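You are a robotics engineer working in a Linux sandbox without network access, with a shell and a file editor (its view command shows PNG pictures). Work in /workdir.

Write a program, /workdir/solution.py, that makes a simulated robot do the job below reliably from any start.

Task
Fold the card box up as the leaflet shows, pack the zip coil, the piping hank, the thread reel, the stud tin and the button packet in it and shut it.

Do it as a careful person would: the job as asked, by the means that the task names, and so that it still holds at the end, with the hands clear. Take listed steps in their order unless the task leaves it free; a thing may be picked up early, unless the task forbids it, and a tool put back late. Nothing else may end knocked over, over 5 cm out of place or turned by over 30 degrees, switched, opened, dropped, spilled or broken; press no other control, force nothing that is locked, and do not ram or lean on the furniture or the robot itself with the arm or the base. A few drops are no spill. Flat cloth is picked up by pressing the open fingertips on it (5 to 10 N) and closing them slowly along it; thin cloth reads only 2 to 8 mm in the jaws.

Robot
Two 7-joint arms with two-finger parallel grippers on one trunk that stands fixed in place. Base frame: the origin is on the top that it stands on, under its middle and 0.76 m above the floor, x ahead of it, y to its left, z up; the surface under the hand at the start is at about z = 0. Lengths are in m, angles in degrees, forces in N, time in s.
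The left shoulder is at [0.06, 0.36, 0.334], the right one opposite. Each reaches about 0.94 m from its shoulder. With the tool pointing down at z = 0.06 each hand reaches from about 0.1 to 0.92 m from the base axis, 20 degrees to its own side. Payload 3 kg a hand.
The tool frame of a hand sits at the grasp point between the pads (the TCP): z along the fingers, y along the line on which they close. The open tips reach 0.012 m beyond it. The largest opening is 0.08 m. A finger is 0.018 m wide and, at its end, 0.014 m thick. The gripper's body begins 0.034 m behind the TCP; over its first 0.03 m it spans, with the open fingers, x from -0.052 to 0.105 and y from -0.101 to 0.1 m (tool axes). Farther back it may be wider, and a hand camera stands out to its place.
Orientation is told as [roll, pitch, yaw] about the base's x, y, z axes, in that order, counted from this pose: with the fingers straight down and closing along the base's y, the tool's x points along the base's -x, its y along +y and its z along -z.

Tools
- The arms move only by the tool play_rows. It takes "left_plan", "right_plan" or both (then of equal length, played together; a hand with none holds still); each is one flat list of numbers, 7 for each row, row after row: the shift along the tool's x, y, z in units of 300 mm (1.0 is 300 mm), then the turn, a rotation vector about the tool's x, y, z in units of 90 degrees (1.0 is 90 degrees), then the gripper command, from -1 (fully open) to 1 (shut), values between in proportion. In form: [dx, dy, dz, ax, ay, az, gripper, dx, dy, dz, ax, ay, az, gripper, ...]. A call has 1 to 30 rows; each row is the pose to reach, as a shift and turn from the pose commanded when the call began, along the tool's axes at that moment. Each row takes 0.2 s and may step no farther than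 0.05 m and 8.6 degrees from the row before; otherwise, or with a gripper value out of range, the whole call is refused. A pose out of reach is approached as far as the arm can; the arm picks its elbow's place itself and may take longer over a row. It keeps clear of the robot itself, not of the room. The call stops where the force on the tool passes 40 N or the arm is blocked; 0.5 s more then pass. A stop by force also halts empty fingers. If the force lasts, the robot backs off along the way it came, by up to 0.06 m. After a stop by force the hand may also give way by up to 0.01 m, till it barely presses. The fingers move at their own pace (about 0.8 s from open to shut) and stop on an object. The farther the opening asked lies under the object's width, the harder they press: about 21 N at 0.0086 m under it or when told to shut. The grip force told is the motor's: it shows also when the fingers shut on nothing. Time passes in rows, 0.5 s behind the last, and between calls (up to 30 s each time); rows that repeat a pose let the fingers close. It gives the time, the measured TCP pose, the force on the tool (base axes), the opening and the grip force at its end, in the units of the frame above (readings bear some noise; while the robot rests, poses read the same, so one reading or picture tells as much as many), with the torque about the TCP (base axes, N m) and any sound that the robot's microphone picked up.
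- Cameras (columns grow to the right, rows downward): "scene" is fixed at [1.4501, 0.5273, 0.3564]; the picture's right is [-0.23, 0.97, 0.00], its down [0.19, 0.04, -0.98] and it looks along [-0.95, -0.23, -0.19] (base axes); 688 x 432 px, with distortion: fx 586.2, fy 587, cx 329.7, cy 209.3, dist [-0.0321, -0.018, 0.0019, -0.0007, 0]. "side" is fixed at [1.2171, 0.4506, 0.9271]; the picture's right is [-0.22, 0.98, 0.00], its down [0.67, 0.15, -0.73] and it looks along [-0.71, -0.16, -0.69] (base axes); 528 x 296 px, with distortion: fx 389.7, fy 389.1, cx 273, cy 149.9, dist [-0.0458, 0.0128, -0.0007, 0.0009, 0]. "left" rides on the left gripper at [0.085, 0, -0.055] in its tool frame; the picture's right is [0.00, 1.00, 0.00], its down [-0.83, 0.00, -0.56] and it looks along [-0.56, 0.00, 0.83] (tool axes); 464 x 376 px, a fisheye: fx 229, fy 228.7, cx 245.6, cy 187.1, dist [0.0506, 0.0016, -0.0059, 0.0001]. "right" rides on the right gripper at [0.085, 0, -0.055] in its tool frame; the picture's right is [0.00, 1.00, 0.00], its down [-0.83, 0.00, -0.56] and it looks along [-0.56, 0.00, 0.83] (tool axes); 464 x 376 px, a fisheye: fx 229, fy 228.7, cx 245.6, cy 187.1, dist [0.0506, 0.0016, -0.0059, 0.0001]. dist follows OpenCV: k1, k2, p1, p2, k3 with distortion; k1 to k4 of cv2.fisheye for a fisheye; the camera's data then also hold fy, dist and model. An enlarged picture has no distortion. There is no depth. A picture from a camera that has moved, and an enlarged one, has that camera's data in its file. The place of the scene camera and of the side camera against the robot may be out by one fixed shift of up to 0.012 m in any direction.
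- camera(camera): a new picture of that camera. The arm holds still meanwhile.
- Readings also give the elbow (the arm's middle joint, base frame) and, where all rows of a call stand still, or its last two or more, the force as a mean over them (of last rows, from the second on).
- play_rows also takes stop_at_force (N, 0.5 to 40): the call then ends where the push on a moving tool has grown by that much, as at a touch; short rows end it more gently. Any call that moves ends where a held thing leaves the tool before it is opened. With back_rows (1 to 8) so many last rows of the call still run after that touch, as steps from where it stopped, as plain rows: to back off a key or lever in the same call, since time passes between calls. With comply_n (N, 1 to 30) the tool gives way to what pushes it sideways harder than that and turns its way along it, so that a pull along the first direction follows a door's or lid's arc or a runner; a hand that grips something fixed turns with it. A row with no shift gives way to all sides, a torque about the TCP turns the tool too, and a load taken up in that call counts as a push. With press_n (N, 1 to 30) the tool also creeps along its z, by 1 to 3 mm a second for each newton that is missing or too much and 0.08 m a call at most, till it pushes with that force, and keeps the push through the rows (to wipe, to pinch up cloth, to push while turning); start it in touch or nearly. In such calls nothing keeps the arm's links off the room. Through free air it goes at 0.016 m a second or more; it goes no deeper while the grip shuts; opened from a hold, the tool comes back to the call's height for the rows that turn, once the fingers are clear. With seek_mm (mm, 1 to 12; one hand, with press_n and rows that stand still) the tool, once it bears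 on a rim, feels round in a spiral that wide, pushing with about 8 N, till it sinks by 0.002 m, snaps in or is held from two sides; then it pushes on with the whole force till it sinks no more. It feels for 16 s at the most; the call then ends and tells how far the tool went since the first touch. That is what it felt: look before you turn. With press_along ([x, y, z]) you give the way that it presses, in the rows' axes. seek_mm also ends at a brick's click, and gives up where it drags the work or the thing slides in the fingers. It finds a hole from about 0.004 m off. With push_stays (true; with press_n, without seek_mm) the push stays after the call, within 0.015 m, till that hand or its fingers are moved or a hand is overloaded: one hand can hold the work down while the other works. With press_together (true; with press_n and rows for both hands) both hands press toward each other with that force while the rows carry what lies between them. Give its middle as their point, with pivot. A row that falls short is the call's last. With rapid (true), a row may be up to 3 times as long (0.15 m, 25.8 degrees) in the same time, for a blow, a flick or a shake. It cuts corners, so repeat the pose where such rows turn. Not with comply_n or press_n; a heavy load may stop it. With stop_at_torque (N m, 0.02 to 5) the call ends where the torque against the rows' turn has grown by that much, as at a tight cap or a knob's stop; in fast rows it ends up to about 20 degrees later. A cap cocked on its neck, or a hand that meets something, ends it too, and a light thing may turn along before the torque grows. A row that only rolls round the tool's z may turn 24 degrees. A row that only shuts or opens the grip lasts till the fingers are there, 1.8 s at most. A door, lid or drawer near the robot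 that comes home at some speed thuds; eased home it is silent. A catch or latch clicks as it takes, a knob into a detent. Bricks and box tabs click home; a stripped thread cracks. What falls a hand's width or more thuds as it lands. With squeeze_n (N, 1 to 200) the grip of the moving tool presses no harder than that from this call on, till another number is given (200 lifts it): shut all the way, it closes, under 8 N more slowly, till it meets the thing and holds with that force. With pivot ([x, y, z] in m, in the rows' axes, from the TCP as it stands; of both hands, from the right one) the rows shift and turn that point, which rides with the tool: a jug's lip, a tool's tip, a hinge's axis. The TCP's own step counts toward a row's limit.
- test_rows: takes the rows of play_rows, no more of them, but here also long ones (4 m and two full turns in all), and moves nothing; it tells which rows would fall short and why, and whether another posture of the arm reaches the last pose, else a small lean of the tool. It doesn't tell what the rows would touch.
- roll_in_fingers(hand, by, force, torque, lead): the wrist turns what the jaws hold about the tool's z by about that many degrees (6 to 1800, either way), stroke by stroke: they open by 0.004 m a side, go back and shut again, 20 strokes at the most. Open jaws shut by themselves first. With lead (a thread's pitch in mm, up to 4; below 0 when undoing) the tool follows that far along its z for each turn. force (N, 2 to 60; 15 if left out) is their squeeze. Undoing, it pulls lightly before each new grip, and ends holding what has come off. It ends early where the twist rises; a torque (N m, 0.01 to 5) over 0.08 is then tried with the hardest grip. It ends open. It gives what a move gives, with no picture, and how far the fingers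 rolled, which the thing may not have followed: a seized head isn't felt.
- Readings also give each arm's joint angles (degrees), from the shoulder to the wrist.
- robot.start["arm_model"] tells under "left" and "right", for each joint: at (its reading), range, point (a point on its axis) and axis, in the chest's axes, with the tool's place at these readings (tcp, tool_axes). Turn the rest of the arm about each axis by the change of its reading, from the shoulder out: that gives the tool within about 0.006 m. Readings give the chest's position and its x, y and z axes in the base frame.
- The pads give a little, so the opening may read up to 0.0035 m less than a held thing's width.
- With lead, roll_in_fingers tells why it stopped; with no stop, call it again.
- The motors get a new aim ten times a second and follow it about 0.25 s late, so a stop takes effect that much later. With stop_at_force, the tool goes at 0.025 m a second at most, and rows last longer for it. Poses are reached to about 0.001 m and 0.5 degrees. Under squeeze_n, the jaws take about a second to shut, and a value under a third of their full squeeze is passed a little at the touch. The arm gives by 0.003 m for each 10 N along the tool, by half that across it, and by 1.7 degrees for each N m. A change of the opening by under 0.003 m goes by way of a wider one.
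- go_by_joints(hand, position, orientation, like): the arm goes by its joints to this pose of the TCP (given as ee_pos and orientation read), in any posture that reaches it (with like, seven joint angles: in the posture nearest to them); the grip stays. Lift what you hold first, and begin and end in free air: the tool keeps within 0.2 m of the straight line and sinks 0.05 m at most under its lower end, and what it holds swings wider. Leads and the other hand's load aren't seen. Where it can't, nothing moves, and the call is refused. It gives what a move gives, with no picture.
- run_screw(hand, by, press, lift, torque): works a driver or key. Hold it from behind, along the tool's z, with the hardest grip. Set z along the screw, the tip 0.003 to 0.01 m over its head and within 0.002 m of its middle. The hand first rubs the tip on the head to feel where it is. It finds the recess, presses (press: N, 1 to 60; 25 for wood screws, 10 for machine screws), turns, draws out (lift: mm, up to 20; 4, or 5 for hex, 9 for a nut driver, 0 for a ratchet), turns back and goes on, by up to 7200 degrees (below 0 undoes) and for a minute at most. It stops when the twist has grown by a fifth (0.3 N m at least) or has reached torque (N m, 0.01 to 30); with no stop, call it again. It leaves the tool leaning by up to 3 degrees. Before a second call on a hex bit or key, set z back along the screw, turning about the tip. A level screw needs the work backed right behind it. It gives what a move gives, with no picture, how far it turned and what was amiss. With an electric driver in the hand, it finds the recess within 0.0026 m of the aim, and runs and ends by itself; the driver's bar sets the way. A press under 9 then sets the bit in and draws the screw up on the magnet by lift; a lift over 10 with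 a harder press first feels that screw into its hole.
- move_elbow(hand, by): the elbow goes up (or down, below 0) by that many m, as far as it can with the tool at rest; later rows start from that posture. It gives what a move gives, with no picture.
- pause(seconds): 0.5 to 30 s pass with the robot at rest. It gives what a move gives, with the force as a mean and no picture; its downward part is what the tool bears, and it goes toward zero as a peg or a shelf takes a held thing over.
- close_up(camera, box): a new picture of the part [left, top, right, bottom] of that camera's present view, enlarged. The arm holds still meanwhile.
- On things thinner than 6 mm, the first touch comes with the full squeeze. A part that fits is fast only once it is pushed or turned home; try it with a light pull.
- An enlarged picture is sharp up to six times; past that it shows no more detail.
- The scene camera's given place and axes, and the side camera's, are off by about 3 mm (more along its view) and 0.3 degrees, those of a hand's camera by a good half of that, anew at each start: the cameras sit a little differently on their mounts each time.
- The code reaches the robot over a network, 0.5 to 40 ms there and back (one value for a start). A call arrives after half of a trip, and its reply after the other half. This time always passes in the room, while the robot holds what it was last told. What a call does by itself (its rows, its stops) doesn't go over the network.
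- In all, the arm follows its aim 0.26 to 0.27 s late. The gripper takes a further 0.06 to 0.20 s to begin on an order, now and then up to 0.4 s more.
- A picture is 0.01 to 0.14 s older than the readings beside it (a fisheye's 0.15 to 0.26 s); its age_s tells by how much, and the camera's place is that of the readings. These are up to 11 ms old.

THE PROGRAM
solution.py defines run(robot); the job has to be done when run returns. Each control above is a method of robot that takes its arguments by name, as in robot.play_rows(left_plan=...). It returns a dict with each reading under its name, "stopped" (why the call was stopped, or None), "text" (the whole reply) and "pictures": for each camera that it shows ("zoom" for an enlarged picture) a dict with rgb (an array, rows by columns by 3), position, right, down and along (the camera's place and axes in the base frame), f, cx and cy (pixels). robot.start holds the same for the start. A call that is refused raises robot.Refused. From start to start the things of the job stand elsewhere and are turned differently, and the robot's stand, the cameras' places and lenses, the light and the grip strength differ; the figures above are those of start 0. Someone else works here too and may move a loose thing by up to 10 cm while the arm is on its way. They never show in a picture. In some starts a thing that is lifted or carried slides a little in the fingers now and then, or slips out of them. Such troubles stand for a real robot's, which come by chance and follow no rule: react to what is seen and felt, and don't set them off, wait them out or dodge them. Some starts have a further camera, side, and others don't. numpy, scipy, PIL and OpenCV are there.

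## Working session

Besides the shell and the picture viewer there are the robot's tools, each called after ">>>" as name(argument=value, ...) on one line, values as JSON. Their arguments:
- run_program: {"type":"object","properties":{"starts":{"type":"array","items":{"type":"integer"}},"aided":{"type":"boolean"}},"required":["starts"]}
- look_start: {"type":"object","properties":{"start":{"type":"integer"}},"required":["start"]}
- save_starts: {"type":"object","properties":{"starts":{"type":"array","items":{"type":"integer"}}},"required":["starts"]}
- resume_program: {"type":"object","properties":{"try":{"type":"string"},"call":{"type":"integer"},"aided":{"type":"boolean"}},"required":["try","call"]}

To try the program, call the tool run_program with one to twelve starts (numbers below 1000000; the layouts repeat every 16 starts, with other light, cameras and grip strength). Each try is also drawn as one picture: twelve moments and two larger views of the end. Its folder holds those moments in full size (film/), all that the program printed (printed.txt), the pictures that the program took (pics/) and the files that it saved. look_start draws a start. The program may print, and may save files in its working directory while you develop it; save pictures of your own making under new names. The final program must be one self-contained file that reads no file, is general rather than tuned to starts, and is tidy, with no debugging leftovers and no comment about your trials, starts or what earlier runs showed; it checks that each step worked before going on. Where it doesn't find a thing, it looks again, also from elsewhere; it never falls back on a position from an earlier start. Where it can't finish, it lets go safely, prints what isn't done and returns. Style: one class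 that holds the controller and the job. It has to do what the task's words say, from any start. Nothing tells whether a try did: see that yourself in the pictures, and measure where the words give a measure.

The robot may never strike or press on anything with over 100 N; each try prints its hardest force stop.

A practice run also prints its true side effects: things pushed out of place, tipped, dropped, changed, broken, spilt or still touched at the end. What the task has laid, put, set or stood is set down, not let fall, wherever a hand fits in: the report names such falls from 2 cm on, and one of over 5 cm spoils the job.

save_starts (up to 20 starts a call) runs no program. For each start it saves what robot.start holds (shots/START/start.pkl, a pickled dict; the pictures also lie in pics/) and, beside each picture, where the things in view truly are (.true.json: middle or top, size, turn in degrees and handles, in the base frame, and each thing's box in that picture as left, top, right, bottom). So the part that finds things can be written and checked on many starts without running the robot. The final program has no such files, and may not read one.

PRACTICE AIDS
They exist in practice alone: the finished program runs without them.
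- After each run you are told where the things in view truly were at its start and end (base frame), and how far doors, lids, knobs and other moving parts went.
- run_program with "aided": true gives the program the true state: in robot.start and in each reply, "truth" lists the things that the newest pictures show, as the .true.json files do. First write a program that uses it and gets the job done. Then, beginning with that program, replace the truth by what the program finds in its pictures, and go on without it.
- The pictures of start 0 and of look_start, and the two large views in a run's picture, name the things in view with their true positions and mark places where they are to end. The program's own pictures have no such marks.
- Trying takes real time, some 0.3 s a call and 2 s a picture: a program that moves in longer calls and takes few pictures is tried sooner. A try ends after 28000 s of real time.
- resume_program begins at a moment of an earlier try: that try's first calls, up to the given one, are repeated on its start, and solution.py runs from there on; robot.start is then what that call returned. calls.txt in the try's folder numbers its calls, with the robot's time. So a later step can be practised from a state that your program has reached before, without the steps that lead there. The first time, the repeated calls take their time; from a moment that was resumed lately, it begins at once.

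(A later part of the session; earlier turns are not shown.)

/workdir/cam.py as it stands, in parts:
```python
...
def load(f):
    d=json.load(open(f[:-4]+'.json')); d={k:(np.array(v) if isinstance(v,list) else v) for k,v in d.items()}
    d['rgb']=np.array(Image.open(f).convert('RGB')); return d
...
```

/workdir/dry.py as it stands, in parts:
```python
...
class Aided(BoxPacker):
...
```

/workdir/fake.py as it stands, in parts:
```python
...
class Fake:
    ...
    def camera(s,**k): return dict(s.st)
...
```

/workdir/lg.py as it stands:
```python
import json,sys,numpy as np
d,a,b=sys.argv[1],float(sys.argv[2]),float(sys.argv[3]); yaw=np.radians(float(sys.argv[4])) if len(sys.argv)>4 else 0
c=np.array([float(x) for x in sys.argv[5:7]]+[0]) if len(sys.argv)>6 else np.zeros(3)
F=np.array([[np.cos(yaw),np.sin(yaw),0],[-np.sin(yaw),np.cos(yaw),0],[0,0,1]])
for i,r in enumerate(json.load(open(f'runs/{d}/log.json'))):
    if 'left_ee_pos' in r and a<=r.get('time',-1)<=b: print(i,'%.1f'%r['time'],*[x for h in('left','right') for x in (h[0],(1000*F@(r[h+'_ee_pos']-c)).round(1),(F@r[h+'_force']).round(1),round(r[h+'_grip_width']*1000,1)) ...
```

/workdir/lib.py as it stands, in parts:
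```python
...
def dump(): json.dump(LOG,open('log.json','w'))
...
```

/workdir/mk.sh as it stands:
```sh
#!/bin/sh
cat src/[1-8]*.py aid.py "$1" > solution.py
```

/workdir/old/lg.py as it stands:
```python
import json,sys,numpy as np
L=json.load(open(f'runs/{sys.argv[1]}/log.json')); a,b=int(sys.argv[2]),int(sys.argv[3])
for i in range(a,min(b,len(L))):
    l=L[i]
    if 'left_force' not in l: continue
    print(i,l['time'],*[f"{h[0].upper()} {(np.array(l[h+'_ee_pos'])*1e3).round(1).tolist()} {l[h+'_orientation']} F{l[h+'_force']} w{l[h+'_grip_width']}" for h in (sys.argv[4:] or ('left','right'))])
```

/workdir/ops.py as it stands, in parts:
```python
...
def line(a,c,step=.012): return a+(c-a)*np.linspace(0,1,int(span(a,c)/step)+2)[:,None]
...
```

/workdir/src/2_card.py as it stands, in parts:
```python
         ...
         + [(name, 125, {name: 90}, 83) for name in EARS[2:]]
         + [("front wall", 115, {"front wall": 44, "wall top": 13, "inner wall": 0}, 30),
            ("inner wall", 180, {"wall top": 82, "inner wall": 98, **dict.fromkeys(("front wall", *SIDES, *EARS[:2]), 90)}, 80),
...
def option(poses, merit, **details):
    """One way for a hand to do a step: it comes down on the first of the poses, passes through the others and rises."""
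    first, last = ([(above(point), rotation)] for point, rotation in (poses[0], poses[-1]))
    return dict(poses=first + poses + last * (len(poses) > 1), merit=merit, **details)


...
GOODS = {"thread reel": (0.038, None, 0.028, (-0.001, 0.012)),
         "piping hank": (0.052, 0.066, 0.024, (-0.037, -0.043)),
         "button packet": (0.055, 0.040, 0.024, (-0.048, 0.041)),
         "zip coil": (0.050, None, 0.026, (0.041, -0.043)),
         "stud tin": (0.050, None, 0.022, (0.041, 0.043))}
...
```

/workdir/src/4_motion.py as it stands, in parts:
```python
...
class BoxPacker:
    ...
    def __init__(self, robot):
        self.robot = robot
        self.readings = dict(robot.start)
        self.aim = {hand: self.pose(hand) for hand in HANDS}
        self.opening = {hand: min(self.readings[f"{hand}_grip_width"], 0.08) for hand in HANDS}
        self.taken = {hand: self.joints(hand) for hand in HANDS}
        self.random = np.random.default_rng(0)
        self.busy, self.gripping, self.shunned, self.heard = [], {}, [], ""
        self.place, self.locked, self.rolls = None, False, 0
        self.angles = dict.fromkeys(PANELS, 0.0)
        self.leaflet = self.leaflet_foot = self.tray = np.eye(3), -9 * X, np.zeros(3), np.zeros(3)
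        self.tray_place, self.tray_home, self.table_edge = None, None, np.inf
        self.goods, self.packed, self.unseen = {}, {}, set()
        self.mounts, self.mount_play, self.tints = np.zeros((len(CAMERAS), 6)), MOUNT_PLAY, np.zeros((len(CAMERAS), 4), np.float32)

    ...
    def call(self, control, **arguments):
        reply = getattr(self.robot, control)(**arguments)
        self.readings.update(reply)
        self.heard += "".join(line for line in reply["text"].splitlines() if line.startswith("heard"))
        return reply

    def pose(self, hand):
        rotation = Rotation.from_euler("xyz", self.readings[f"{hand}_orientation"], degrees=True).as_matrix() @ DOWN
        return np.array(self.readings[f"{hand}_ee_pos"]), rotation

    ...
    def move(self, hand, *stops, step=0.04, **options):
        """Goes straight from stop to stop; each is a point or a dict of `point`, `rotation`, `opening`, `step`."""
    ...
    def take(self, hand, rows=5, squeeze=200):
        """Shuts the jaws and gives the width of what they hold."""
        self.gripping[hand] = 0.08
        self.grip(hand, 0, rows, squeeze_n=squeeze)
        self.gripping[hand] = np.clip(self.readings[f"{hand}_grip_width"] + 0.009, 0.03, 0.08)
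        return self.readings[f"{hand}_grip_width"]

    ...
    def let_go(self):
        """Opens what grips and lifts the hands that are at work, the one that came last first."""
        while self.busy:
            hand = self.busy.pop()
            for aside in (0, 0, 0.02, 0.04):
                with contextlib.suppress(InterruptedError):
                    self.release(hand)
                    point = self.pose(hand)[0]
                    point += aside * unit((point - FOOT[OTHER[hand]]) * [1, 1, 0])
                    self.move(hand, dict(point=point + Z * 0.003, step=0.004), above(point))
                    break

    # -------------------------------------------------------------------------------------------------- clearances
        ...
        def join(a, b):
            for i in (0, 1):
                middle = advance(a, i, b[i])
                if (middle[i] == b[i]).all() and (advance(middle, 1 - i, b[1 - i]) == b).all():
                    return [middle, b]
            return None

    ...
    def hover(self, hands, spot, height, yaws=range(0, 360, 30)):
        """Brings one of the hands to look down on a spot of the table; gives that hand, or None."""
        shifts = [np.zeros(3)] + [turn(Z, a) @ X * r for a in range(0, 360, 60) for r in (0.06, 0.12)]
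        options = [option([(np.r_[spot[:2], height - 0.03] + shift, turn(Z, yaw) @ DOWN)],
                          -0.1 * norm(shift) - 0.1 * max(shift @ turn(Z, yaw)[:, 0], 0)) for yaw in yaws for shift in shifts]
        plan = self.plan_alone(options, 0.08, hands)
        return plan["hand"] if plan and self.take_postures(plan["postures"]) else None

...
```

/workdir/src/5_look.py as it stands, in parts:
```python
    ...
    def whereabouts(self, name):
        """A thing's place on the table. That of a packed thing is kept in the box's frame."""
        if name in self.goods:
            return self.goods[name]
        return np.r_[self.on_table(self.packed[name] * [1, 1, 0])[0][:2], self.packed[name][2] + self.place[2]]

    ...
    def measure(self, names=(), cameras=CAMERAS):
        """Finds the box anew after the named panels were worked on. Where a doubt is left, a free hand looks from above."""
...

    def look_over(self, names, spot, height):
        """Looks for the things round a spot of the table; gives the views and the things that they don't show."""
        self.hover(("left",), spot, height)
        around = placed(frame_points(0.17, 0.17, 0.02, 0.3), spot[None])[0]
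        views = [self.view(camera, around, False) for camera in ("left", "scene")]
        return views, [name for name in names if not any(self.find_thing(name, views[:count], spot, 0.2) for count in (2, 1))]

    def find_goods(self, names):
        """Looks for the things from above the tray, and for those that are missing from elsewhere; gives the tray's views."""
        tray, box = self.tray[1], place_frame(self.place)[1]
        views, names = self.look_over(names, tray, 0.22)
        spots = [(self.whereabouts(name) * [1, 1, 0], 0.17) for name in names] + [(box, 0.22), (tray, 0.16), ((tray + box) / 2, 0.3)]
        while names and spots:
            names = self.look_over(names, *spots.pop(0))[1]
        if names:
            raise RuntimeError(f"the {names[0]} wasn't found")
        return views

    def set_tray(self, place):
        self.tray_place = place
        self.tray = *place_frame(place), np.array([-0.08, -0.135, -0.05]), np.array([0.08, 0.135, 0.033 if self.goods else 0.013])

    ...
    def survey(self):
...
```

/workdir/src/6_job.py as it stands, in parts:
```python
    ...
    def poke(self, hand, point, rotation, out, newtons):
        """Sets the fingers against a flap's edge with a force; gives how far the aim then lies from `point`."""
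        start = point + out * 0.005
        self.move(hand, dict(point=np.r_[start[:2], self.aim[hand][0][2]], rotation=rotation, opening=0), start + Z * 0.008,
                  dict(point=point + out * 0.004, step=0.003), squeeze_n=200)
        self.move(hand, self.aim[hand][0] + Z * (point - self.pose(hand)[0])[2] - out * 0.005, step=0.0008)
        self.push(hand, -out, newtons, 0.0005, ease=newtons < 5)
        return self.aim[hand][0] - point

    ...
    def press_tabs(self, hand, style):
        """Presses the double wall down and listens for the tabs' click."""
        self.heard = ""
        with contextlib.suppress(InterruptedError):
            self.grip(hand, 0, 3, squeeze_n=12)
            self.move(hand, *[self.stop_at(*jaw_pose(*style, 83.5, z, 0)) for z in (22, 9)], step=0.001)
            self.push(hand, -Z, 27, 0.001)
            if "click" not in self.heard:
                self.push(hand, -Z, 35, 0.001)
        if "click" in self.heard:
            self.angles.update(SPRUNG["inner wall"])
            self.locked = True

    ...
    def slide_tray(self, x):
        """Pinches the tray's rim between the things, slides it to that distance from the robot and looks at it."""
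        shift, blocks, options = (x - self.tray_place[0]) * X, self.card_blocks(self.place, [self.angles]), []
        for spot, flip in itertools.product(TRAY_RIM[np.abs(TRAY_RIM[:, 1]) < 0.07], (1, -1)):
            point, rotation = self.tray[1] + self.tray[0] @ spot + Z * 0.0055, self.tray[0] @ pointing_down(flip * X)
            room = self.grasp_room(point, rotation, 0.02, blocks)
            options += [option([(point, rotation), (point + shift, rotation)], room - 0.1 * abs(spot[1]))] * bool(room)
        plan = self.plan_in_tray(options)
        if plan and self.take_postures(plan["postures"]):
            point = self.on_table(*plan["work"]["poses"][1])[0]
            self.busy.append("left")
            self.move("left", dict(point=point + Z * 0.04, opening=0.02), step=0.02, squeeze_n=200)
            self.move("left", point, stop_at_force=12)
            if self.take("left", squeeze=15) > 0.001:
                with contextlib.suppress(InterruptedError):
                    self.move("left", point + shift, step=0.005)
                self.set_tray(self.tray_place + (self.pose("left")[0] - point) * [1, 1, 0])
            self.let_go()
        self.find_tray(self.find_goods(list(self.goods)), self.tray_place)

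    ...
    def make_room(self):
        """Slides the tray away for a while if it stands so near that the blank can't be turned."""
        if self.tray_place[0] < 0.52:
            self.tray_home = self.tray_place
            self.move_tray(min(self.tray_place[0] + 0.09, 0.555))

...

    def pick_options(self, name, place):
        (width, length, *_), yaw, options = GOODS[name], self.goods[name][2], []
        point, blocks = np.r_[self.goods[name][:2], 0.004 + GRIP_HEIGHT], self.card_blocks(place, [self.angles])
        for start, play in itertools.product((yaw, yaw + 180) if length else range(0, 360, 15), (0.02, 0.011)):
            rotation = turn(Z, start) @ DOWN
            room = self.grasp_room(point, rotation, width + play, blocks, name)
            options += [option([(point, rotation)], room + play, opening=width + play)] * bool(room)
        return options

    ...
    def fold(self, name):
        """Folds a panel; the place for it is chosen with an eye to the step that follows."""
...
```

```bash
cd /workdir; python3 lg.py 077_start100 340 435 -48 .318 .18 | cut -c1-130 | uniq -f2; grep -h "FW:" runs/077_start*/out.txt runs/076*/out.txt runs/075*/out.txt | grep -v "peak\|FW:90\|FW:8[0-9]" | awk '{print $5,$6,$7, $(NF-1), $NF}' | head -0; for d in runs/077* runs/076* runs/075*; do echo $d $(sed -n '/fold the front wall/,/fold the inner/p' $d/out.txt | grep -o "works.*\] hold\|crack.*\|FW:[-0-9]*\|WT:[-0-9]*\|IW:[-0-9]*\|TRUE\|STOP" | tr '\n' ' '); done | cut -c1-220
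```

```text
229 342.7 l [216.1 -14.4 114.9] [-0.3 -0.1 -0.6] 0.0 r [-70.9  -4.6  15.2] [ 0.9 -1.4  7.4] 0.0
230 344.3 l [216.1 -14.4 115. ] [-0.   0.1  0.6] 0.0 r [-70.9  -4.5  15.1] [ 1.6 -5.4 15.1] 0.0
231 345.8 l [216.1 -14.4 115. ] [-0.4 -0.4 -0.1] 0.0 r [-71.1  -3.4  15.2] [ 1.  -6.3 20.8] 0.0
232 347.0 l [216.1 -14.4 115. ] [ 0.2 -0.6  0.5] 0.0 r [-71.2  -3.2  15.2] [ 2.5 -7.8 25.3] 0.0
233 348.9 l [212.8 -14.5  17. ] [0.  0.6 0.3] 0.0 r [-71.3  -2.8  15.2] [ 1.5 -7.1 24.6] 0.0
234 350.9 l [208.7 -14.6  15.8] [0.5 0.4 0.3] 0.0 r [-71.3  -2.7  15. ] [ 0.6 -5.6 24.2] 0.0
235 353.1 l [207.9 -14.7  16. ] [ 6.2 -0.3 -0.1] 0.0 r [-71.6  -2.4  15. ] [ 1.7 -5.  23.6] 0.0
236 354.8 l [206.5 -14.1  16.9] [10.   0.2  0.5] 0.0 r [-72.5  -2.   15.2] [-1.8 -3.1 23.3] 0.0
237 355.9 l [205.8 -14.7  17.9] [10.2  0.1 -0.2] 0.0 r [-73.   -1.9  15.2] [-3.1 -1.9 22.3] 0.0
238 357.1 l [204.9 -14.8  17.1] [13.5 -0.   0.8] 0.0 r [-73.8  -1.9  15. ] [-4.7 -1.7 22.9] 0.0
239 360.1 l [183.9 -14.6  68.5] [ 7.1 -1.8  1.7] 0.0 r [-74.2  -1.8  15. ] [-5.1 -1.6 20.8] 0.0
240 361.6 l [211.9 -14.4  66.9] [-0.3 -0.1 -0.3] 0.0 r [-74.2  -1.8  15. ] [-6.  -1.1 21.5] 0.0
243 363.8 l [210.3 -11.2  15.9] [-0.2  0.4 -0.4] 0.0 r [-74.   -1.8  15. ] [-5.1 -0.3 22.3] 0.0
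244 365.8 l [205.5 -11.5  16.8] [3.1 0.2 0.4] 0.0 r [-73.9  -1.8  15. ] [-4.8 -0.8 21.2] 0.0
245 366.7 l [205.5 -11.5  16.8] [ 2.9 -0.6  0.2] 0.0 r [-73.8  -1.7  15. ] [-4.6 -0.8 21.9] 0.0
246 367.7 l [205.2 -11.3  18.3] [ 6.   0.4 -0.8] 0.0 r [-73.8  -1.7  15. ] [-3.7 -1.3 22.5] 0.0
247 373.6 l [ 85.9 -10.9 104. ] [0.3 1.4 2.3] 0.0 r [-73.8  -1.7  15. ] [-4.5 -0.5 20.6] 0.0
248 376.8 l [179.8 -11.   95.5] [ 0.2 -0.6 -0.9] 0.0 r [-73.6  -1.7  15. ] [-5.2 -1.3 22.7] 0.0
249 377.7 l [178.7 -12.5 124.7] [-0.1 -0.9 -0.2] 0.0 r [-73.6  -1.7  15. ] [-3.9 -1.1 21.9] 0.0
250 379.7 l [178.8 -12.4 124.6] [-0.4  0.6  0.1] 0.0 r [-73.4  -2.6 113.4] [ 0.6  0.4 -0.3] 0.0
254 382.9 l [176.9 -11.1 115.3] [-0.3 -0.6  0.2] 0.0 r [-74.   -2.  113.9] [-1.  -1.4  0.2] 0.0
255 384.7 l [176.8 -11.2 115.3] [ 0.3 -0.1 -0.2] 0.0 r [-57.9  -1.3 115.1] [ 0.2  0.4 -1. ] 0.0
259 387.7 l [176.8 -11.3 115.3] [-0.4 -0.3  0. ] 0.0 r [-57.8  -0.8  15.3] [ 1.4 -2.6  6.7] 0.0
260 389.2 l [176.8 -11.3 115.3] [-0.3  0.3  0.3] 0.0 r [-58.   -0.5  15.2] [ 2.2 -2.5 12.9] 0.0
261 390.8 l [176.8 -11.3 115.4] [ 0.5  0.4 -0.1] 0.0 r [-58.1  -0.   15.2] [ 3.4 -6.5 20.8] 0.0
262 391.9 l [176.8 -11.3 115.4] [-0.1  0.1 -0.1] 0.0 r [-58.4   0.2  15.1] [ 5.2 -8.2 24.7] 0.0
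263 393.5 l [177.4 -10.7  71.9] [5.5 1.6 5.1] 0.0 r [-58.9   0.5  15.1] [ 4.2 -6.6 24. ] 0.0
264 395.5 l [173.3 -10.7  69.6] [5.1 1.2 5.6] 0.0 r [-59.2   0.7  15.1] [ 3.1 -5.6 23.7] 0.0
265 396.6 l [172.9 -10.8  69.7] [5.4 1.8 5. ] 0.0 r [-59.2   0.7  15.1] [ 2.4 -5.1 24.7] 0.0
266 400.2 l [ 86.5 -10.8 101.7] [ 0.8 -1.3  2.3] 0.0 r [-59.5   0.9  15.1] [ 2.7 -4.9 23.7] 0.0
267 403.7 l [188.4 -10.2  79.6] [ 0.5 -0.5 -0.2] 0.0 r [-59.5   1.1  15.1] [ 0.9 -3.9 24.1] 0.0
268 404.7 l [186.8  -8.7 114.5] [-0.7  0.4  0.1] 0.0 r [-59.5   1.1  15.1] [ 1.9 -4.5 23.2] 0.0
269 406.6 l [186.7  -8.8 114.3] [ 0.4 -0.4 -0.5] 0.0 r [-60.5   0.7 114.3] [-0.2 -0.6 -0.2] 0.0
273 409.1 l [182.8  -9.8 115.4] [-0.2 -0.5  0.2] 0.0 r [-60.7   0.7 113.9] [0.6 0.  0.4] 0.0
274 409.9 l [182.6 -10.1 114.9] [ 0.7 -0.6 -0.2] 0.0 r [-60.    0.3 115. ] [ 0.2 -0.6 -0.9] 0.0
278 412.9 l [182.6 -10.1 115. ] [0.1 0.2 0.2] 0.0 r [-60.1   1.8  15.3] [ 0.9 -0.4  7.6] 0.0
279 414.4 l [182.6 -10.1 115. ] [0.4 0.  0.2] 0.0 r [-60.1   1.8  15.3] [ 1.3 -3.6 13.3] 0.0
280 416.0 l [182.6 -10.1 115. ] [-0.   0.3  0.1] 0.0 r [-60.4   2.3  15.2] [ 2.5 -7.2 21.8] 0.0
281 417.2 l [182.6 -10.1 115.1] [ 0.2 -0.4 -0.6] 0.0 r [-60.5   2.   15.1] [ 3.  -6.2 23.9] 0.0
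282 418.1 l [182.6 -10.1 115.1] [-0.6 -0.1 -0.1] 0.0 r [-60.6   2.1  15. ] [ 3.2 -6.1 26.7] 0.0
283 419.9 l [183.  -10.3  61.5] [ 3.2 -1.4  3.4] 0.0 r [-60.8   2.4  15. ] [ 3.1 -5.1 26.8] 0.0
284 421.8 l [178.  -10.1  60.8] [3.7 0.2 4.1] 0.0 r [-60.9   3.2  15. ] [ 2.4 -4.8 26.5] 0.0
285 422.8 l [178.4 -10.1  60.8] [4.1 0.2 2.9] 0.0 r [-60.9   3.2  15. ] [ 2.6 -4.6 25.5] 0.0
286 426.7 l [ 84.6  -9.2 101.9] [ 1.2 -1.9  1.5] 0.0 r [-61.1   3.4  15. ] [ 3.4 -5.8 26.6] 0.0
287 430.1 l [183.4 -10.4  82.4] [0.1 0.  0.1] 0.0 r [-61.2   3.4  15. ] [ 1.7 -3.9 25.9] 0.0
288 431.0 l [182.8 -10.7 113.9] [-0.3 -0.6 -0.3] 0.0 r [-61.2   3.4  15. ] [ 1.7 -3.3 26.9] 0.0
289 433.4 l [182.7 -11.1 114.1] [-0.1 -0.9 -0.1] 0.0 r [-60.6   3.4 113.5] [-0.6 -0.2  0.4] 0.0
runs/077_start100 works, clear 0.018 [ 15. 0. 180.] hold crack 7.1 FW:2 IW:-1 TRUE WT:6 FW:30 WT:29 works, clear 0.018 [ 8. -35. 180.] hold FW:23 WT:22 IW:11 TRUE WT:30 IW:1 TRUE WT:30 IW:1 works, clear 0.018 [ 8. -35. 1
runs/077_start101 works, clear 0.017 [8. 0. 0.] hold crack 6.6 WT:3 IW:5 TRUE WT:9 FW:36 WT:22 IW:-4 TRUE IW:4
runs/077_start102
runs/077_start103 works, clear 0.017 [ 0. 0. 180.] hold crack 4.7 WT:5 IW:2 TRUE WT:10 FW:40 WT:13 IW:6
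runs/077_start104 works, clear 0.018 [ 0. 0. 180.] hold crack 5.8 STOP WT:7 works, clear 0.018 [ -8. 0. 180.] hold FW:38 WT:15 IW:3
runs/077_start105 works, clear 0.014 [ 0. 0. 180.] hold crack 5.7 WT:5 FW:39 WT:7 IW:14 TRUE WT:17 IW:1
runs/077_start107 works, clear 0.015 [ 15. 0. 180.] hold crack 6.7 FW:2 IW:-1 TRUE WT:6 FW:37 WT:7 IW:13 TRUE WT:18 IW:1
runs/077_start109 works, clear 0.017 [8. 0. 0.] hold crack 5.7 WT:9 IW:-1 FW:41 WT:14 IW:-2
runs/077_start110 works, clear 0.016 [-15. 0. 0.] hold crack 6.7 WT:3 FW:34 WT:21
runs/077_start111 works, clear 0.018 [ -8. 0. 180.] hold crack 6.3 FW:2 WT:2 FW:37 WT:10 IW:8 TRUE WT:17 IW:1
runs/077_start97 works, clear 0.017 [ 0. 0. 180.] hold crack 4.7 WT:5 FW:40 WT:5 IW:14 TRUE WT:15 IW:3
runs/077_start98 works, clear 0.018 [ 0. 0. 180.] hold crack 6.4 STOP WT:6 IW:-2 works, clear 0.018 [ 0. 0. 180.] hold FW:39 WT:7 IW:13 TRUE WT:16 IW:1
runs/076_start64 works, clear 0.017 [ -8. 0. 180.] hold crack 5.3 WT:4 IW:2 FW:32 WT:19 IW:7 TRUE WT:24 IW:1
runs/076_start65 works, clear 0.017 [ 15. 0. 180.] hold crack 0.4 IW:-3 crack 8.2 WT:3 FW:34 WT:17 IW:5
runs/076_start66 works, clear 0.018 [-8. 0. 0.] hold crack 6.4 WT:4 IW:2 FW:35 WT:19 IW:2
runs/076_start67 works, clear 0.014 [ 0. 0. 180.] hold crack 7.3 FW:2 WT:3 IW:2 TRUE WT:10 FW:39 WT:14 IW:5
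runs/076_start68 works, clear 0.018 [ 15. 0. 180.] hold crack 7.5 FW:3 IW:-2 TRUE WT:6 FW:34 WT:16 IW:7 TRUE IW:1
runs/076_start71 works, clear 0.018 [ 0. 0. 180.] hold crack 6.5 WT:3 IW:2 TRUE WT:9 FW:39 WT:14 IW:5
runs/076_start72 works, clear 0.018 [ 0. 0. 180.] hold crack 4.0 FW:1 WT:6 IW:2 TRUE WT:13 FW:2 WT:21 IW:6 TRUE WT:33 TRUE WT:33 works, clear 0.015 [ 0. 0. 180.] hold STOP WT:31 IW:-2 works, clear 0.015 [ 0. 0. 180.] hol
runs/076_start73 works, clear 0.015 [ 0. 0. 180.] hold crack 6.3 WT:4 IW:2 TRUE WT:9 FW:39 WT:14 IW:5
runs/076_start74 works, clear 0.018 [ 0. 0. 180.] hold crack 5.7 FW:2 WT:2 IW:2 TRUE WT:8 FW:40 WT:14 IW:3
runs/076_start76 works, clear 0.018 [0. 0. 0.] hold crack 5.3 FW:2 WT:7 FW:44 WT:14 IW:-3
runs/076_start77 works, clear 0.018 [ 15. 0. 180.] hold STOP works, clear 0.018 [ 0. 0. 180.] hold crack 6.2 FW:2 WT:3 IW:1 TRUE WT:9 FW:41 WT:13 IW:4
runs/076_start85 works, clear 0.017 [ 0. 0. 180.] hold crack 7.1 WT:4 IW:2 FW:41 WT:13 IW:5
runs/075_start59 works, clear 0.018 [ 15. 0. 180.] hold crack 6.6 FW:1 WT:2 IW:1 TRUE WT:8 FW:37 WT:15 IW:4
runs/075_start62 works, clear 0.008 [ 0. 0. 180.] hold crack 5.9 FW:1 WT:4 IW:2 TRUE WT:10 FW:40 WT:12 IW:7
runs/075_start63 works, clear 0.018 [ 0. 0. 180.] hold crack 6.0 FW:2 WT:2 TRUE WT:9 FW:40 WT:15 IW:4
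runs/075_start69 works, clear 0.015 [ 0. 0. 180.] hold crack 6.1 WT:4 FW:40 WT:14 IW:3
```

```bash
cd /workdir; sed -n '/fold the front wall/,$p' runs/076_start72/out.txt | cut -c1-170 | head -16; sed -n '/fold the front wall/,$p' runs/077_start103/out.txt | cut -c1-170 | head -8; ls runs/076_start72/film runs/076_start72/pics | head -30
```

```text
fold the front wall
  #217 right works, clear 0.018 [  0.   0. 180.] hold [-0.074 -0.004  0.018] [-0. 20. 90.]
   crack 4.0
   L25 #229 t=368 q0.59  FW:1 WT:6 IW:2 LS:92 LFE:77 LBE:92 RS:92 RFE:78 RBE:97 [  0.334   0.313 -78.55 ] moved 6 TRUE WT:13
   L26 #240 t=386 q0.58  FW:2 WT:21 IW:6 LS:90 LFE:76 LBE:98 RS:91 RFE:76 RBE:96 [  0.335   0.315 -78.635] moved 2 TRUE WT:33
fold the front wall
   L27 #245 t=390 q0.56   [  0.335   0.315 -78.741] moved 1 TRUE WT:33
  #245 right works, clear 0.015 [  0.   0. 180.] hold [-0.055 -0.003  0.018] [  0.  20. 135.]
STOP #255 stopped in row 12 (left hand): the force on the tool passed its limit at 40 N (the re
   L28 #260 t=409 q0.57  WT:31 IW:-2 LS:86 LFE:77 LBE:98 RS:88 RFE:76 RBE:99 [  0.335   0.315 -78.813] moved 0
fold the front wall
  #265 right works, clear 0.015 [  0.   0. 180.] hold [-0.055 -0.003  0.018] [  0.  20. 135.]
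   L30 #280 t=437 q0.57  FW:3 WT:22 IW:6 LS:86 LFE:76 LBE:98 RS:88 RFE:76 RBE:97 [  0.336   0.316 -78.788] moved 1 TRUE WT:33
fold the front wall
   L31 #285 t=441 q0.56   [  0.336   0.316 -78.905] moved 1 TRUE WT:33
  #285 right works, clear 0.016 [  0.   0. 180.] hold [-0.055 -0.003  0.018] [  0.  20. 135.]
fold the front wall
  #197 right works, clear 0.017 [  0.   0. 180.] hold [-0.074 -0.     0.015] [ 0.  0. 45.]
   crack 4.7
   L22 #209 t=333 q0.58  WT:5 IW:2 LS:90 LFE:77 LBE:93 RS:87 RFE:77 RBE:93 [  0.407   0.159 -47.995] moved 1 TRUE WT:10
   L23 #220 t=352 q0.59  FW:40 WT:13 IW:6 LS:81 LFE:77 LBE:93 RS:81 RFE:77 RBE:94 [  0.407   0.159 -48.023] moved 0
fold the inner wall
  #220 right works, clear 0.018 [  0.   0. -90.] hold [-0.23   0.06   0.018] [ 0. 35. 90.]
   L24 #224 t=355 q0.56   [  0.407   0.159 -47.884] moved 1 TRUE IW:1
runs/076_start72/film:
00_0s.png
01_27s.png
02_49s.png
03_75s.png
04_100s.png
05_129s.png
06_166s.png
07_212s.png
08_265s.png
09_334s.png
10_415s.png
11_493s.png

runs/076_start72/pics:
000_left.json
000_left.png
000_right.json
000_right.png
000_scene.json
000_scene.png
000_side.json
000_side.png
001_zoom.json
001_zoom.png
003_left.json
003_left.png
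004_zoom.json
004_zoom.png
007_left.json
```

```bash
cd /workdir; python3 lg.py 076_start72 352 440 -78.6 .334 .313 | cut -c1-130 | uniq -f2; echo; python3 lg.py 077_start103 322 352 -48 .407 .159 | cut -c1-130 | uniq -f2
```

```text
218 353.4 l [-71.5  -6.5  20.1] [-1.7 -2.4 19.3] 0.0 r [214.9  -1.8 115.3] [-0.6  0.2  0.1] 0.0
219 354.7 l [-71.6  -6.   19.2] [-1.3 -2.2 22.9] 0.0 r [214.9  -1.8 115.3] [-0.1 -0.5 -1. ] 0.0
220 355.6 l [-71.8  -5.7  18.7] [ 0.4 -2.8 24.6] 0.0 r [214.9  -1.8 115.3] [-0.2 -0.4  0.3] 0.0
221 357.5 l [-71.9  -5.7  18.7] [-0.2 -2.8 24.7] 0.0 r [211.5  -2.   13. ] [-0.2 -0.6 -0.3] 0.0
222 359.5 l [-71.9  -5.8  18.7] [-0.9 -2.3 25.5] 0.0 r [207.9  -2.1  12.8] [-0.  -0.7  0.4] 0.0
223 361.4 l [-72.   -5.7  18.7] [-0.4 -2.4 24.9] 0.0 r [206.6  -2.6  12.4] [ 8.5 -1.6  2.4] 0.0
224 362.7 l [-72.2  -5.5  18.7] [-1.7 -2.3 24.6] 0.0 r [206.2  -2.4  12.4] [11.1 -1.9  3.2] 0.0
225 363.9 l [-72.4  -5.5  18.4] [-2.4 -2.4 25.4] 0.0 r [205.8  -2.3  12.4] [12.3 -2.6  5.1] 0.0
226 366.8 l [-72.4  -5.3  18.4] [-2.3 -2.6 25.8] 0.0 r [183.   -3.2  64.3] [ 4.   0.3 -1.4] 0.0
227 368.1 l [-71.8  -5.6  18.2] [ 0.3 -2.6 24.8] 0.0 r [213.5  -2.1  65.6] [-0.5  0.3  0.6] 0.0
230 370.0 l [-71.8  -5.6  18.2] [ 0.6 -2.  24.4] 0.0 r [209.6   0.9  12.5] [0.3 0.  0.4] 0.0
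231 372.0 l [-71.8  -5.7  18.1] [ 0.5 -2.9 24.5] 0.0 r [ 2.046e+02 -1.000e-01  1.330e+01] [ 0.4 -0.1  0.7] 0.0
232 373.3 l [-71.8  -5.7  18.1] [ 0.9 -1.5 23.7] 0.0 r [2.037e+02 1.000e-01 1.360e+01] [2.7 0.6 0.2] 0.0
233 374.4 l [-71.8  -5.7  18.1] [-0.4 -3.  24. ] 0.0 r [2.037e+02 2.000e-01 1.330e+01] [ 6.1 -2.   1.3] 0.0
234 380.2 l [-71.7  -6.4  17.8] [ 0.6 -3.4 23.1] 0.0 r [ 83.4  -0.6 100.1] [-0.2  0.7  0.1] 0.0
235 383.3 l [-71.7  -6.4  17.8] [-0.1 -4.2 24. ] 0.0 r [178.3   0.9  93.4] [ 0.8 -0.3 -0.8] 0.0
236 384.2 l [-71.7  -6.4  17.8] [-0.5 -3.8 23.1] 0.0 r [178.8   1.2 123.8] [ 0.6  0.6 -0.1] 0.0
237 386.0 l [-71.8  -7.3 115.2] [-1.  -0.8 -0.4] 0.0 r [178.8   1.2 123.3] [-0.1 -0.2 -0.2] 0.0
241 388.5 l [-56.7  -1.2 114.7] [-1.  -0.6  0.2] 0.0 r [178.5   1.2 123.4] [ 0.6  1.2 -0.3] 0.0
242 390.3 l [-56.8  -1.2 114.7] [ 0.3 -0.6  0.2] 0.0 r [210.2   1.8 114.9] [-0.3  0.5 -0.1] 0.0
246 393.2 l [-57.   -0.9  17.3] [ 1.6 -2.9 13.2] 0.0 r [210.3   1.9 114.8] [0.4 0.3 0. ] 0.0
247 394.8 l [-57.1  -0.9  17.1] [ 3.5 -4.2 24.2] 0.0 r [210.3   1.9 114.9] [-0.2 -1.2 -0.2] 0.0
248 395.7 l [-57.2  -0.8  17. ] [ 4.5 -5.4 29.6] 0.0 r [210.3   1.9 114.9] [-0.  -0.5  0.1] 0.0
249 397.4 l [-57.3  -0.7  17. ] [ 4.7 -5.9 28.8] 0.0 r [204.9   1.3  28.3] [ 0.4 -0.5  0.5] 0.0
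250 399.4 l [-57.3  -0.7  17. ] [ 4.7 -4.9 29.2] 0.0 r [199.6   1.1  27.8] [-0.5  0.2 -0.1] 0.0
251 400.7 l [-57.3  -0.6  17. ] [ 3.8 -5.6 29. ] 0.0 r [197.6   1.5  26.7] [ 1.  -0.8 -0.7] 0.0
252 401.8 l [-57.3  -0.6  17. ] [ 3.6 -5.2 28.3] 0.0 r [196.6   1.3  27. ] [-0.7  1.2  0.2] 0.0
253 403.1 l [-57.4  -0.6  17. ] [ 3.9 -4.7 28.3] 0.0 r [195.    1.4  27.9] [ 2.6 -0.   0.9] 0.0
254 404.3 l [-57.5  -0.4  17.2] [ 2.9 -4.9 28.2] 0.0 r [194.6   1.2  28.6] [ 5.  -1.5  1.8] 0.0
255 407.1 l [-57.9   0.1  17.6] [-0.8 -3.3 20.2] 0.0 r [152.5   1.   83.7] [-0.2 -0.6  0.2] 0.0
256 408.1 l [-57.9  -0.1  17.7] [-0.2  0.9  1.3] 0.0 r [153.6  -0.6 115.1] [-0.7 -0.4  0.1] 0.0
257 409.4 l [-58.1  -0.2 114.6] [-0.5  0.2 -0.3] 0.0 r [153.1  -0.5 115. ] [-0.4  0.1 -0.5] 0.0
261 411.5 l [-57.9  -0.8 114.8] [ 0.   0.5 -0.3] 0.0 r [152.8  -0.3 115.2] [ 0.1 -0.6  0. ] 0.0
262 412.4 l [-58.1  -1.1 115.1] [-0.4 -0.8  0.5] 0.0 r [209.4   0.5 115.1] [ 1.1  0.4 -0.8] 0.0
266 415.3 l [-57.9  -1.2  17.4] [ 0.5 -2.9 12.4] 0.0 r [210.5   0.8 115. ] [0.2 0.6 0.1] 0.0
267 416.9 l [-57.9  -1.2  17.1] [ 2.6 -4.7 24.9] 0.0 r [210.5   0.8 115. ] [-0.4 -0.3 -0.1] 0.0
268 418.7 l [-58.   -1.1  17.1] [ 1.6 -5.7 24.7] 0.0 r [203.5   0.8  27.8] [-0.1  0.3 -0.3] 0.0
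269 420.6 l [-58.   -1.1  17.1] [ 3.2 -4.9 25.4] 0.0 r [199.4   0.4  28.8] [-0.2 -0.5  0. ] 0.0
270 421.9 l [-58.   -0.9  17.1] [ 2.9 -5.3 25.6] 0.0 r [197.2   0.8  28.7] [-0.4  0.3  0. ] 0.0
271 423.3 l [-58.   -0.9  17.1] [ 3.7 -4.2 25.8] 0.0 r [194.9   1.4  29.2] [0.9 0.3 0.3] 0.0
272 424.4 l [-58.1  -0.8  17.1] [ 2.6 -4.6 25.1] 0.0 r [194.6   1.4  29.5] [1.6 0.7 1.4] 0.0
273 425.5 l [-58.2  -0.8  17.1] [ 2.3 -4.9 24.3] 0.0 r [194.4   1.4  29.5] [ 3.7 -0.   1.3] 0.0
274 430.7 l [-58.3  -0.6  17.1] [ 1.7 -3.9 25.1] 0.0 r [ 82.2   1.8 101. ] [0.4 0.3 0.2] 0.0
275 434.2 l [-58.   -0.7  17. ] [ 2.9 -3.3 24.6] 0.0 r [181.6   1.1  87.5] [-0.4  1.2 -0.2] 0.0
276 435.1 l [-58.   -0.7  16.9] [ 1.  -3.7 24.2] 0.0 r [181.8   1.1 117.3] [-0.  -0.1 -0.1] 0.0
277 437.1 l [-58.8  -1.4 115.6] [-0.6  0.1 -0.3] 0.0 r [181.7   1.  117.2] [-0.5  0.3 -0.7] 0.0
281 439.3 l [-57.8  -0.2 115.6] [ 0.7 -0.2 -0.5] 0.0 r [181.6   1.  117.2] [0.7 0.6 0.3] 0.0

201 322.2 l [-73.8   0.8  15.1] [-5.9 -1.9 28.5] 0.2 r [210.    0.4  13.5] [-0.  -0.8 -0.5] 0.2
202 324.1 l [-73.7   0.8  15.1] [-5.5 -2.1 27.4] 0.2 r [205.5  -0.3  12.5] [ 2.9 -0.8  0. ] 0.2
203 326.3 l [-73.6   0.9  15.1] [-4.5 -2.4 27.6] 0.2 r [205.3  -0.4  12.4] [ 7.9 -0.1  0.5] 0.2
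204 327.8 l [-73.8   0.9  15.1] [-5.5 -1.8 28. ] 0.2 r [205.3  -0.4  12.6] [10.4 -0.4 -0.2] 0.2
205 328.9 l [-73.8   0.9  15.1] [-6.1 -1.2 26.9] 0.2 r [205.   -0.4  12.4] [13.8 -0.6  0. ] 0.2
206 331.9 l [-74.    0.9  15.1] [-6.7 -1.3 28.4] 0.2 r [1.825e+02 1.000e-01 6.570e+01] [4.7 0.1 1.4] 0.2
207 333.4 l [-73.9   1.   15.1] [-6.3 -2.  28.1] 0.2 r [211.7   0.   63.2] [ 0.1  0.1 -0.1] 0.2
210 335.6 l [-73.8   1.   15.1] [-6.9 -1.5 28.6] 0.2 r [209.2  -0.4  13. ] [ 0.1 -0.6  0.1] 0.2
211 337.5 l [-73.8   0.9  15. ] [-5.2 -2.3 27.3] 0.2 r [204.9  -0.   12.6] [0.5 0.1 0.8] 0.2
212 338.9 l [-73.8   1.   15. ] [-5.1 -1.8 27.4] 0.2 r [204.7  -0.7  12.9] [ 2.4 -0.9  0.2] 0.2
213 340.0 l [-73.8   1.   15. ] [-5.9 -1.4 27.6] 0.2 r [204.6  -0.7  13.2] [ 4.9 -0.2 -0.2] 0.2
214 345.9 l [-73.6   1.   15. ] [-6.3  0.9 28. ] 0.2 r [ 82.6  -0.3 104.1] [ 0.5 -0.3  1.3] 0.2
215 349.6 l [-73.4   1.   15. ] [-6.3  0.5 27.1] 0.2 r [186.6   0.4  88.6] [-0.3  0.3  0.1] 0.2
216 350.6 l [-73.3   1.   15. ] [-5.4 -0.1 28. ] 0.2 r [186.3   0.2 118.9] [ 1.  -0.2  0.4] 0.2
```

```bash
cd /workdir; ls -t e_*.py | head; for f in $(ls -t e_*.py | sed -n 3,4p); do echo == $f; cat $f; done
```

```text
e_main.py
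e_sab.py
e_tail.py
e_roll.py
== e_tail.py
def run(robot):
    import traceback, sys
    b = Aided(robot); b.update(); b.find_goods(); P = json.load(open('w/places_bw.json')); b.place = np.array(P.get(sys.argv[1], [.3, .3, 90.]))
    for n in OVERFOLD:
        if n != 'back wall': b.angles.update(SPRUNG[n])
    b.locked = True
    b.take_postures({h: PARKED[h][0] for h in HANDS})
    b.fold('back wall'); b.pack_all()
    b.insist('shut', b.shut_lid, ['lid', 'back wall'], lambda: b.angles['lid'] > 84, 2)
== e_roll.py
def run(robot):
    b = Aided(robot)
    try: b.locate_box(); print(b.state()); job(b)
    finally: json.dump(b.log, open('log.json', 'w'), default=list)
def setup(b, upright):
    b.set_leaf((.391,-.145),172); b.set_tray((.571,.274),-175); b.table_edge=.44
    b.angles.update({'left side':82,'right side':83,'left front ear':78,'right front ear':79,'left back ear':-34,'right back ear':-39, 'front wall':44,'wall top':14})
    for n in upright: b.upright_side(n)
    plan = b.stage(lambda: roll_job(b.angles)); hand = plan['hand']; R0 = plan["work"]["poses"][0][1]
    def stop(x, z, w, tilt=0, step=0.004):
        p, r = jaw_pose(R0, 0, x, z, w, tilt); return dict(b.stop_at(p, r), opening=w/1000, step=step)
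    def show(tag, cams=None):
        b.look(tag, cams or (hand, 'zoom')); F, o = place_frame(b.place); A = b.truth()[1]; p = 1000*F.T@(b.pose(hand)[0]-o); w = 1000*b.readings[hand+'_grip_width']
        ax = [np.degrees(np.arccos(abs(b.fresh[m]['axis'][2]))) if m in b.fresh else -1 for m in (NAMES[EARS[0]], NAMES[EARS[1]])]
        lean = [np.degrees(np.arcsin(np.hypot(*b.fresh[m]['axis'][:2]))) if m in b.fresh else -1 for m in (NAMES[EARS[0]], NAMES[EARS[1]])]
        print(tag, 'tcp %.1f %.1f w %.1f g %.0f' % (p[0], p[2], w, b.readings[hand+'_grasp_force']), (F.T@b.force(hand)).round(1), *['%.0f' % A.get(n, np.nan) for n in ('front wall', 'wall top', 'inner wall', *EARS[:2], *SIDES)], 'lean %.0f %.0f' % tuple(lean), b.truth()[0].round(3), b.heard[-12:])
    return plan, hand, stop, show
```

```bash
cd /workdir; python3 - <<'E'
def sub(p,*pairs):
    s=open(p).read()
    for a,b in pairs:
        assert s.count(a)==1,(a,s.count(a)); s=s.replace(a,b)
    open(p,'w').write(s)
sub('src/6_job.py',
('start = point + out * 0.005\n','start = point + out * (0.005 - 0.03 * rotation[:, 2] @ out)\n'),
('''        self.heard = ""
        with''','''        clicks = self.clicks
        with'''),
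('if "click" not in self.heard:','if self.clicks == clicks:'),
('if "click" in self.heard:','if self.clicks:'),
('''"""Presses the double wall down and listens for the tabs' click."""''','''"""Presses the double wall down and listens for the tabs' click, which may also have come while it was squeezed."""'''),
('''            self.move("left", dict(point=point + Z * 0.04, opening=0.02), step=0.02, squeeze_n=200)
            self.move("left", point, stop_at_force=12)
            if self.take("left", squeeze=15) > 0.001:
                with contextlib.suppress(InterruptedError):
                    self.move("left", point + shift, step=0.005)
                self.set_tray(self.tray_place + (self.pose("left")[0] - point) * [1, 1, 0])
''','''            with contextlib.suppress(InterruptedError):
                self.move("left", dict(point=point + Z * 0.04, opening=0.02), step=0.02, squeeze_n=200)
                self.move("left", point, step=0.004, stop_at_force=8)
                if self.take("left", squeeze=15) > 0.001:
                    self.move("left", point + shift, step=0.005)
            self.set_tray(self.tray_place + (self.pose("left")[0] - point) * [1, 1, 0])
'''),
('''            options += [option([(point, rotation)], room + play, opening=width + play)] * bool(room)
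''','''            stale = sum(max(rotation[:, 0] @ tried[:, 0], 0) for tried in self.tried[name])
            options += [option([(point, rotation)], room + play - 0.02 * stale, opening=width + play)] * bool(room)
'''),
('''    def pick_options(self, name, place):
''','''    def pick_options(self, name, place):
        """Ways to take a thing. Those that were tried count for less, since glare may hide a thing from one side."""
'''),
('''        self.busy.append("left")
        self.move("left", dict(opening=plan''','''        self.busy.append("left")
        self.tried[name].append(rotation)
        self.move("left", dict(opening=plan'''))
sub('src/4_motion.py',
('self.busy, self.gripping, self.shunned, self.heard = [], {}, [], ""','self.busy, self.gripping, self.shunned, self.tried = [], {}, [], {name: [] for name in GOODS}'),
('self.place, self.locked, self.rolls = None, False, 0','self.place, self.locked, self.rolls, self.clicks = None, False, 0, 0'),
('''self.heard += "".join(line for line in reply["text"].splitlines() if line.startswith("heard"))''','''self.clicks += sum(line.count("click") for line in reply["text"].splitlines() if line.startswith("heard"))'''))
sub('src/5_look.py',
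('def look_over(self, names, spot, height):','def look_over(self, names, spot, height, yaws=range(0, 360, 30)):'),
('self.hover(("left",), spot, height)\n','self.hover(("left",), spot, height, yaws)\n'),
('''        spots = [(self.whereabouts(name) * [1, 1, 0], 0.17) for name in names] + [(box, 0.22), (tray, 0.16), ((tray + box) / 2, 0.3)]
''','''        spots = [(self.whereabouts(name) * [1, 1, 0], 0.17) for name in names] + [(box, 0.22), (tray, 0.16)]
        spots += [((tray + box) / 2, 0.3)] + [(*spot, range(yaw, yaw + 91, 30)) for yaw in (0, 120, 240) for spot in spots]
'''))
sub('src/2_card.py',('"inner wall": 0}, 30)','"inner wall": 0}, 24)'))
E
cat > e_res.py <<'E'
def run(robot):
    with open('out.txt', 'w', buffering=1) as f, contextlib.redirect_stdout(f):
        b = Aided(robot)
        try:
            if robot.start['time'] > 1:
                L = pickle.load(open('/workdir/runs/076_start72/look026.pkl', 'rb'))
                robot.start.setdefault('pictures', {}).setdefault('scene', b.robot.camera(camera='scene')['pictures']['scene'])
                b.place, b.angles, b.mounts, b.mount_play, b.tints, b.goods, b.tray, b.leaflet, b.leaflet_foot, b.table_edge = (L[k] for k in 'place angles mounts play tints goods tray leaflet foot edge'.split())
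                b.measure(['front wall']); b.fold('front wall'); b.fold('inner wall')
            else:
                b.survey(); b.make_room(); print(b.tray_place, b.T['notions tray']['centre']); b.fold('left side')
        except Exception as e: traceback.print_exc(file=sys.stdout)
        finally: json.dump(b.log, open('log.json', 'w'), default=list)
E
./mk.sh e_res.py; python3 -c "import solution"
```

```text
(no output)
```

>>> resume_program(try="076_start72", call=237, aided=true)

```text
start 72: the program ran to its end; ended at 536 s after 108 calls; force stops 1, the hardest at 43 N; side effects: none; picture: runs/078_start72/film.png
truly, at the start (base frame, m): card box middle [0.26, 0.236, 0.002], turned 61.0 degrees; zip coil middle [0.584, 0.345, 0.017], turned -175.0 degrees; card box inside top [0.259, 0.236, 0.003], turned 61.0 degrees; piping hank middle [0.592, 0.256, 0.016], turned -175.0 degrees; thread reel middle [0.512, 0.298, 0.018], turned -175.0 degrees; stud tin middle [0.524, 0.189, 0.015], turned -175.0 degrees; button packet middle [0.601, 0.161, 0.016], turned -175.0 degrees; notions tray middle [0.557, 0.252, 0.006], turned -174.0 degrees; card box inner wall middle [0.411, 0.151, 0.002], turned to -0.0 degrees (shut 90.0, open 0.0); card box wall top middle [0.385, 0.165, 0.002], turned to -0.0 degrees (shut 90.0, open 0.0); card box front wall middle [0.359, 0.18, 0.002], turned to -0.0 degrees (shut 90.0, open 0.0); card box right front ear middle [0.421, 0.292, 0.002], turned to -0.0 degrees (shut 90.0, open 0.0); leaflet middle [0.374, -0.169, 0.133], turned 166.0 degrees; card box right side middle [0.323, 0.347, 0.002], turned to 0.0 degrees (shut 90.0, open 0.0); card box left front ear middle [0.295, 0.069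, 0.002], turned to -0.0 degrees (shut 90.0, open 0.0); iron heat dial middle [0.92, -0.035, 0.087], turned to 0.0 degrees (shut 0.0, open 270.0)
truly, at the end (base frame, m): card box middle [0.338, 0.319, 0.002], turned 11.0 degrees; zip coil middle [0.586, 0.346, 0.017], turned -175.0 degrees; card box inside top [0.338, 0.32, 0.003], turned 11.0 degrees; piping hank middle [0.594, 0.257, 0.016], turned -175.0 degrees; thread reel middle [0.514, 0.299, 0.018], turned -175.0 degrees; stud tin middle [0.526, 0.19, 0.015], turned -175.0 degrees; button packet middle [0.603, 0.162, 0.016], turned -175.0 degrees; card box inner wall middle [0.37, 0.155, 0.02], turned to -0.2 degrees (shut 90.0, open 0.0); card box left back ear middle [0.251, 0.384, 0.028], turned to 94.5 degrees (shut 90.0, open 0.0); card box right back ear middle [0.393, 0.412, 0.028], turned to 94.6 degrees (shut 90.0, open 0.0); card box wall top middle [0.366, 0.179, 0.004], turned to 33.4 degrees (shut 90.0, open 0.0); card box back wall middle [0.316, 0.43, 0.002], turned to 0.1 degrees (shut 90.0, open 0.0); card box front wall middle [0.36, 0.208, 0.002], turned to 0.0 degrees (shut 90.0, open 0.0); card box left side middle [0.238, 0.299, 0.028], turned to 89.3 degrees (shut 90.0, open 0.0); card box left front ear middle [0.283, 0.216, 0.028], turned to 76.3 degrees (shut 90.0, open 0.0); card box right side middle [0.438, 0.338, 0.028], turned to 89.3 degrees (shut 90.0, open 0.0)
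truly, parts that move: card box inner wall turns from 90 (shut) to 0 (open) degrees: -0 at the start, -0.9 to 14.1 on the way, -0.2 at the end; card box wall top turns from 90 (shut) to 0 (open) degrees: -0 at the start, -0.2 to 37.5 on the way, 33.4 at the end; card box front wall turns from 90 (shut) to 0 (open) degrees: -0 at the start, -1.9 to 1.5 on the way, 0 at the end; card box right front ear turns from 90 (shut) to 0 (open) degrees: -0 at the start, -74.1 to 149.8 on the way, 76.3 at the end; card box right side turns from 90 (shut) to 0 (open) degrees: 0 at the start, 0 to 159.9 on the way, 89.3 at the end; card box left front ear turns from 90 (shut) to 0 (open) degrees: -0 at the start, -74 to 150.1 on the way, 76.3 at the end; iron heat dial turns from 0 (shut) to 270 (open) degrees: 0 at the start, 0 to 0 on the way, 0 at the end; card box left side turns from 90 (shut) to 0 (open) degrees: 0 at the start, 0 to 161.1 on the way, 89.3 at the end
```

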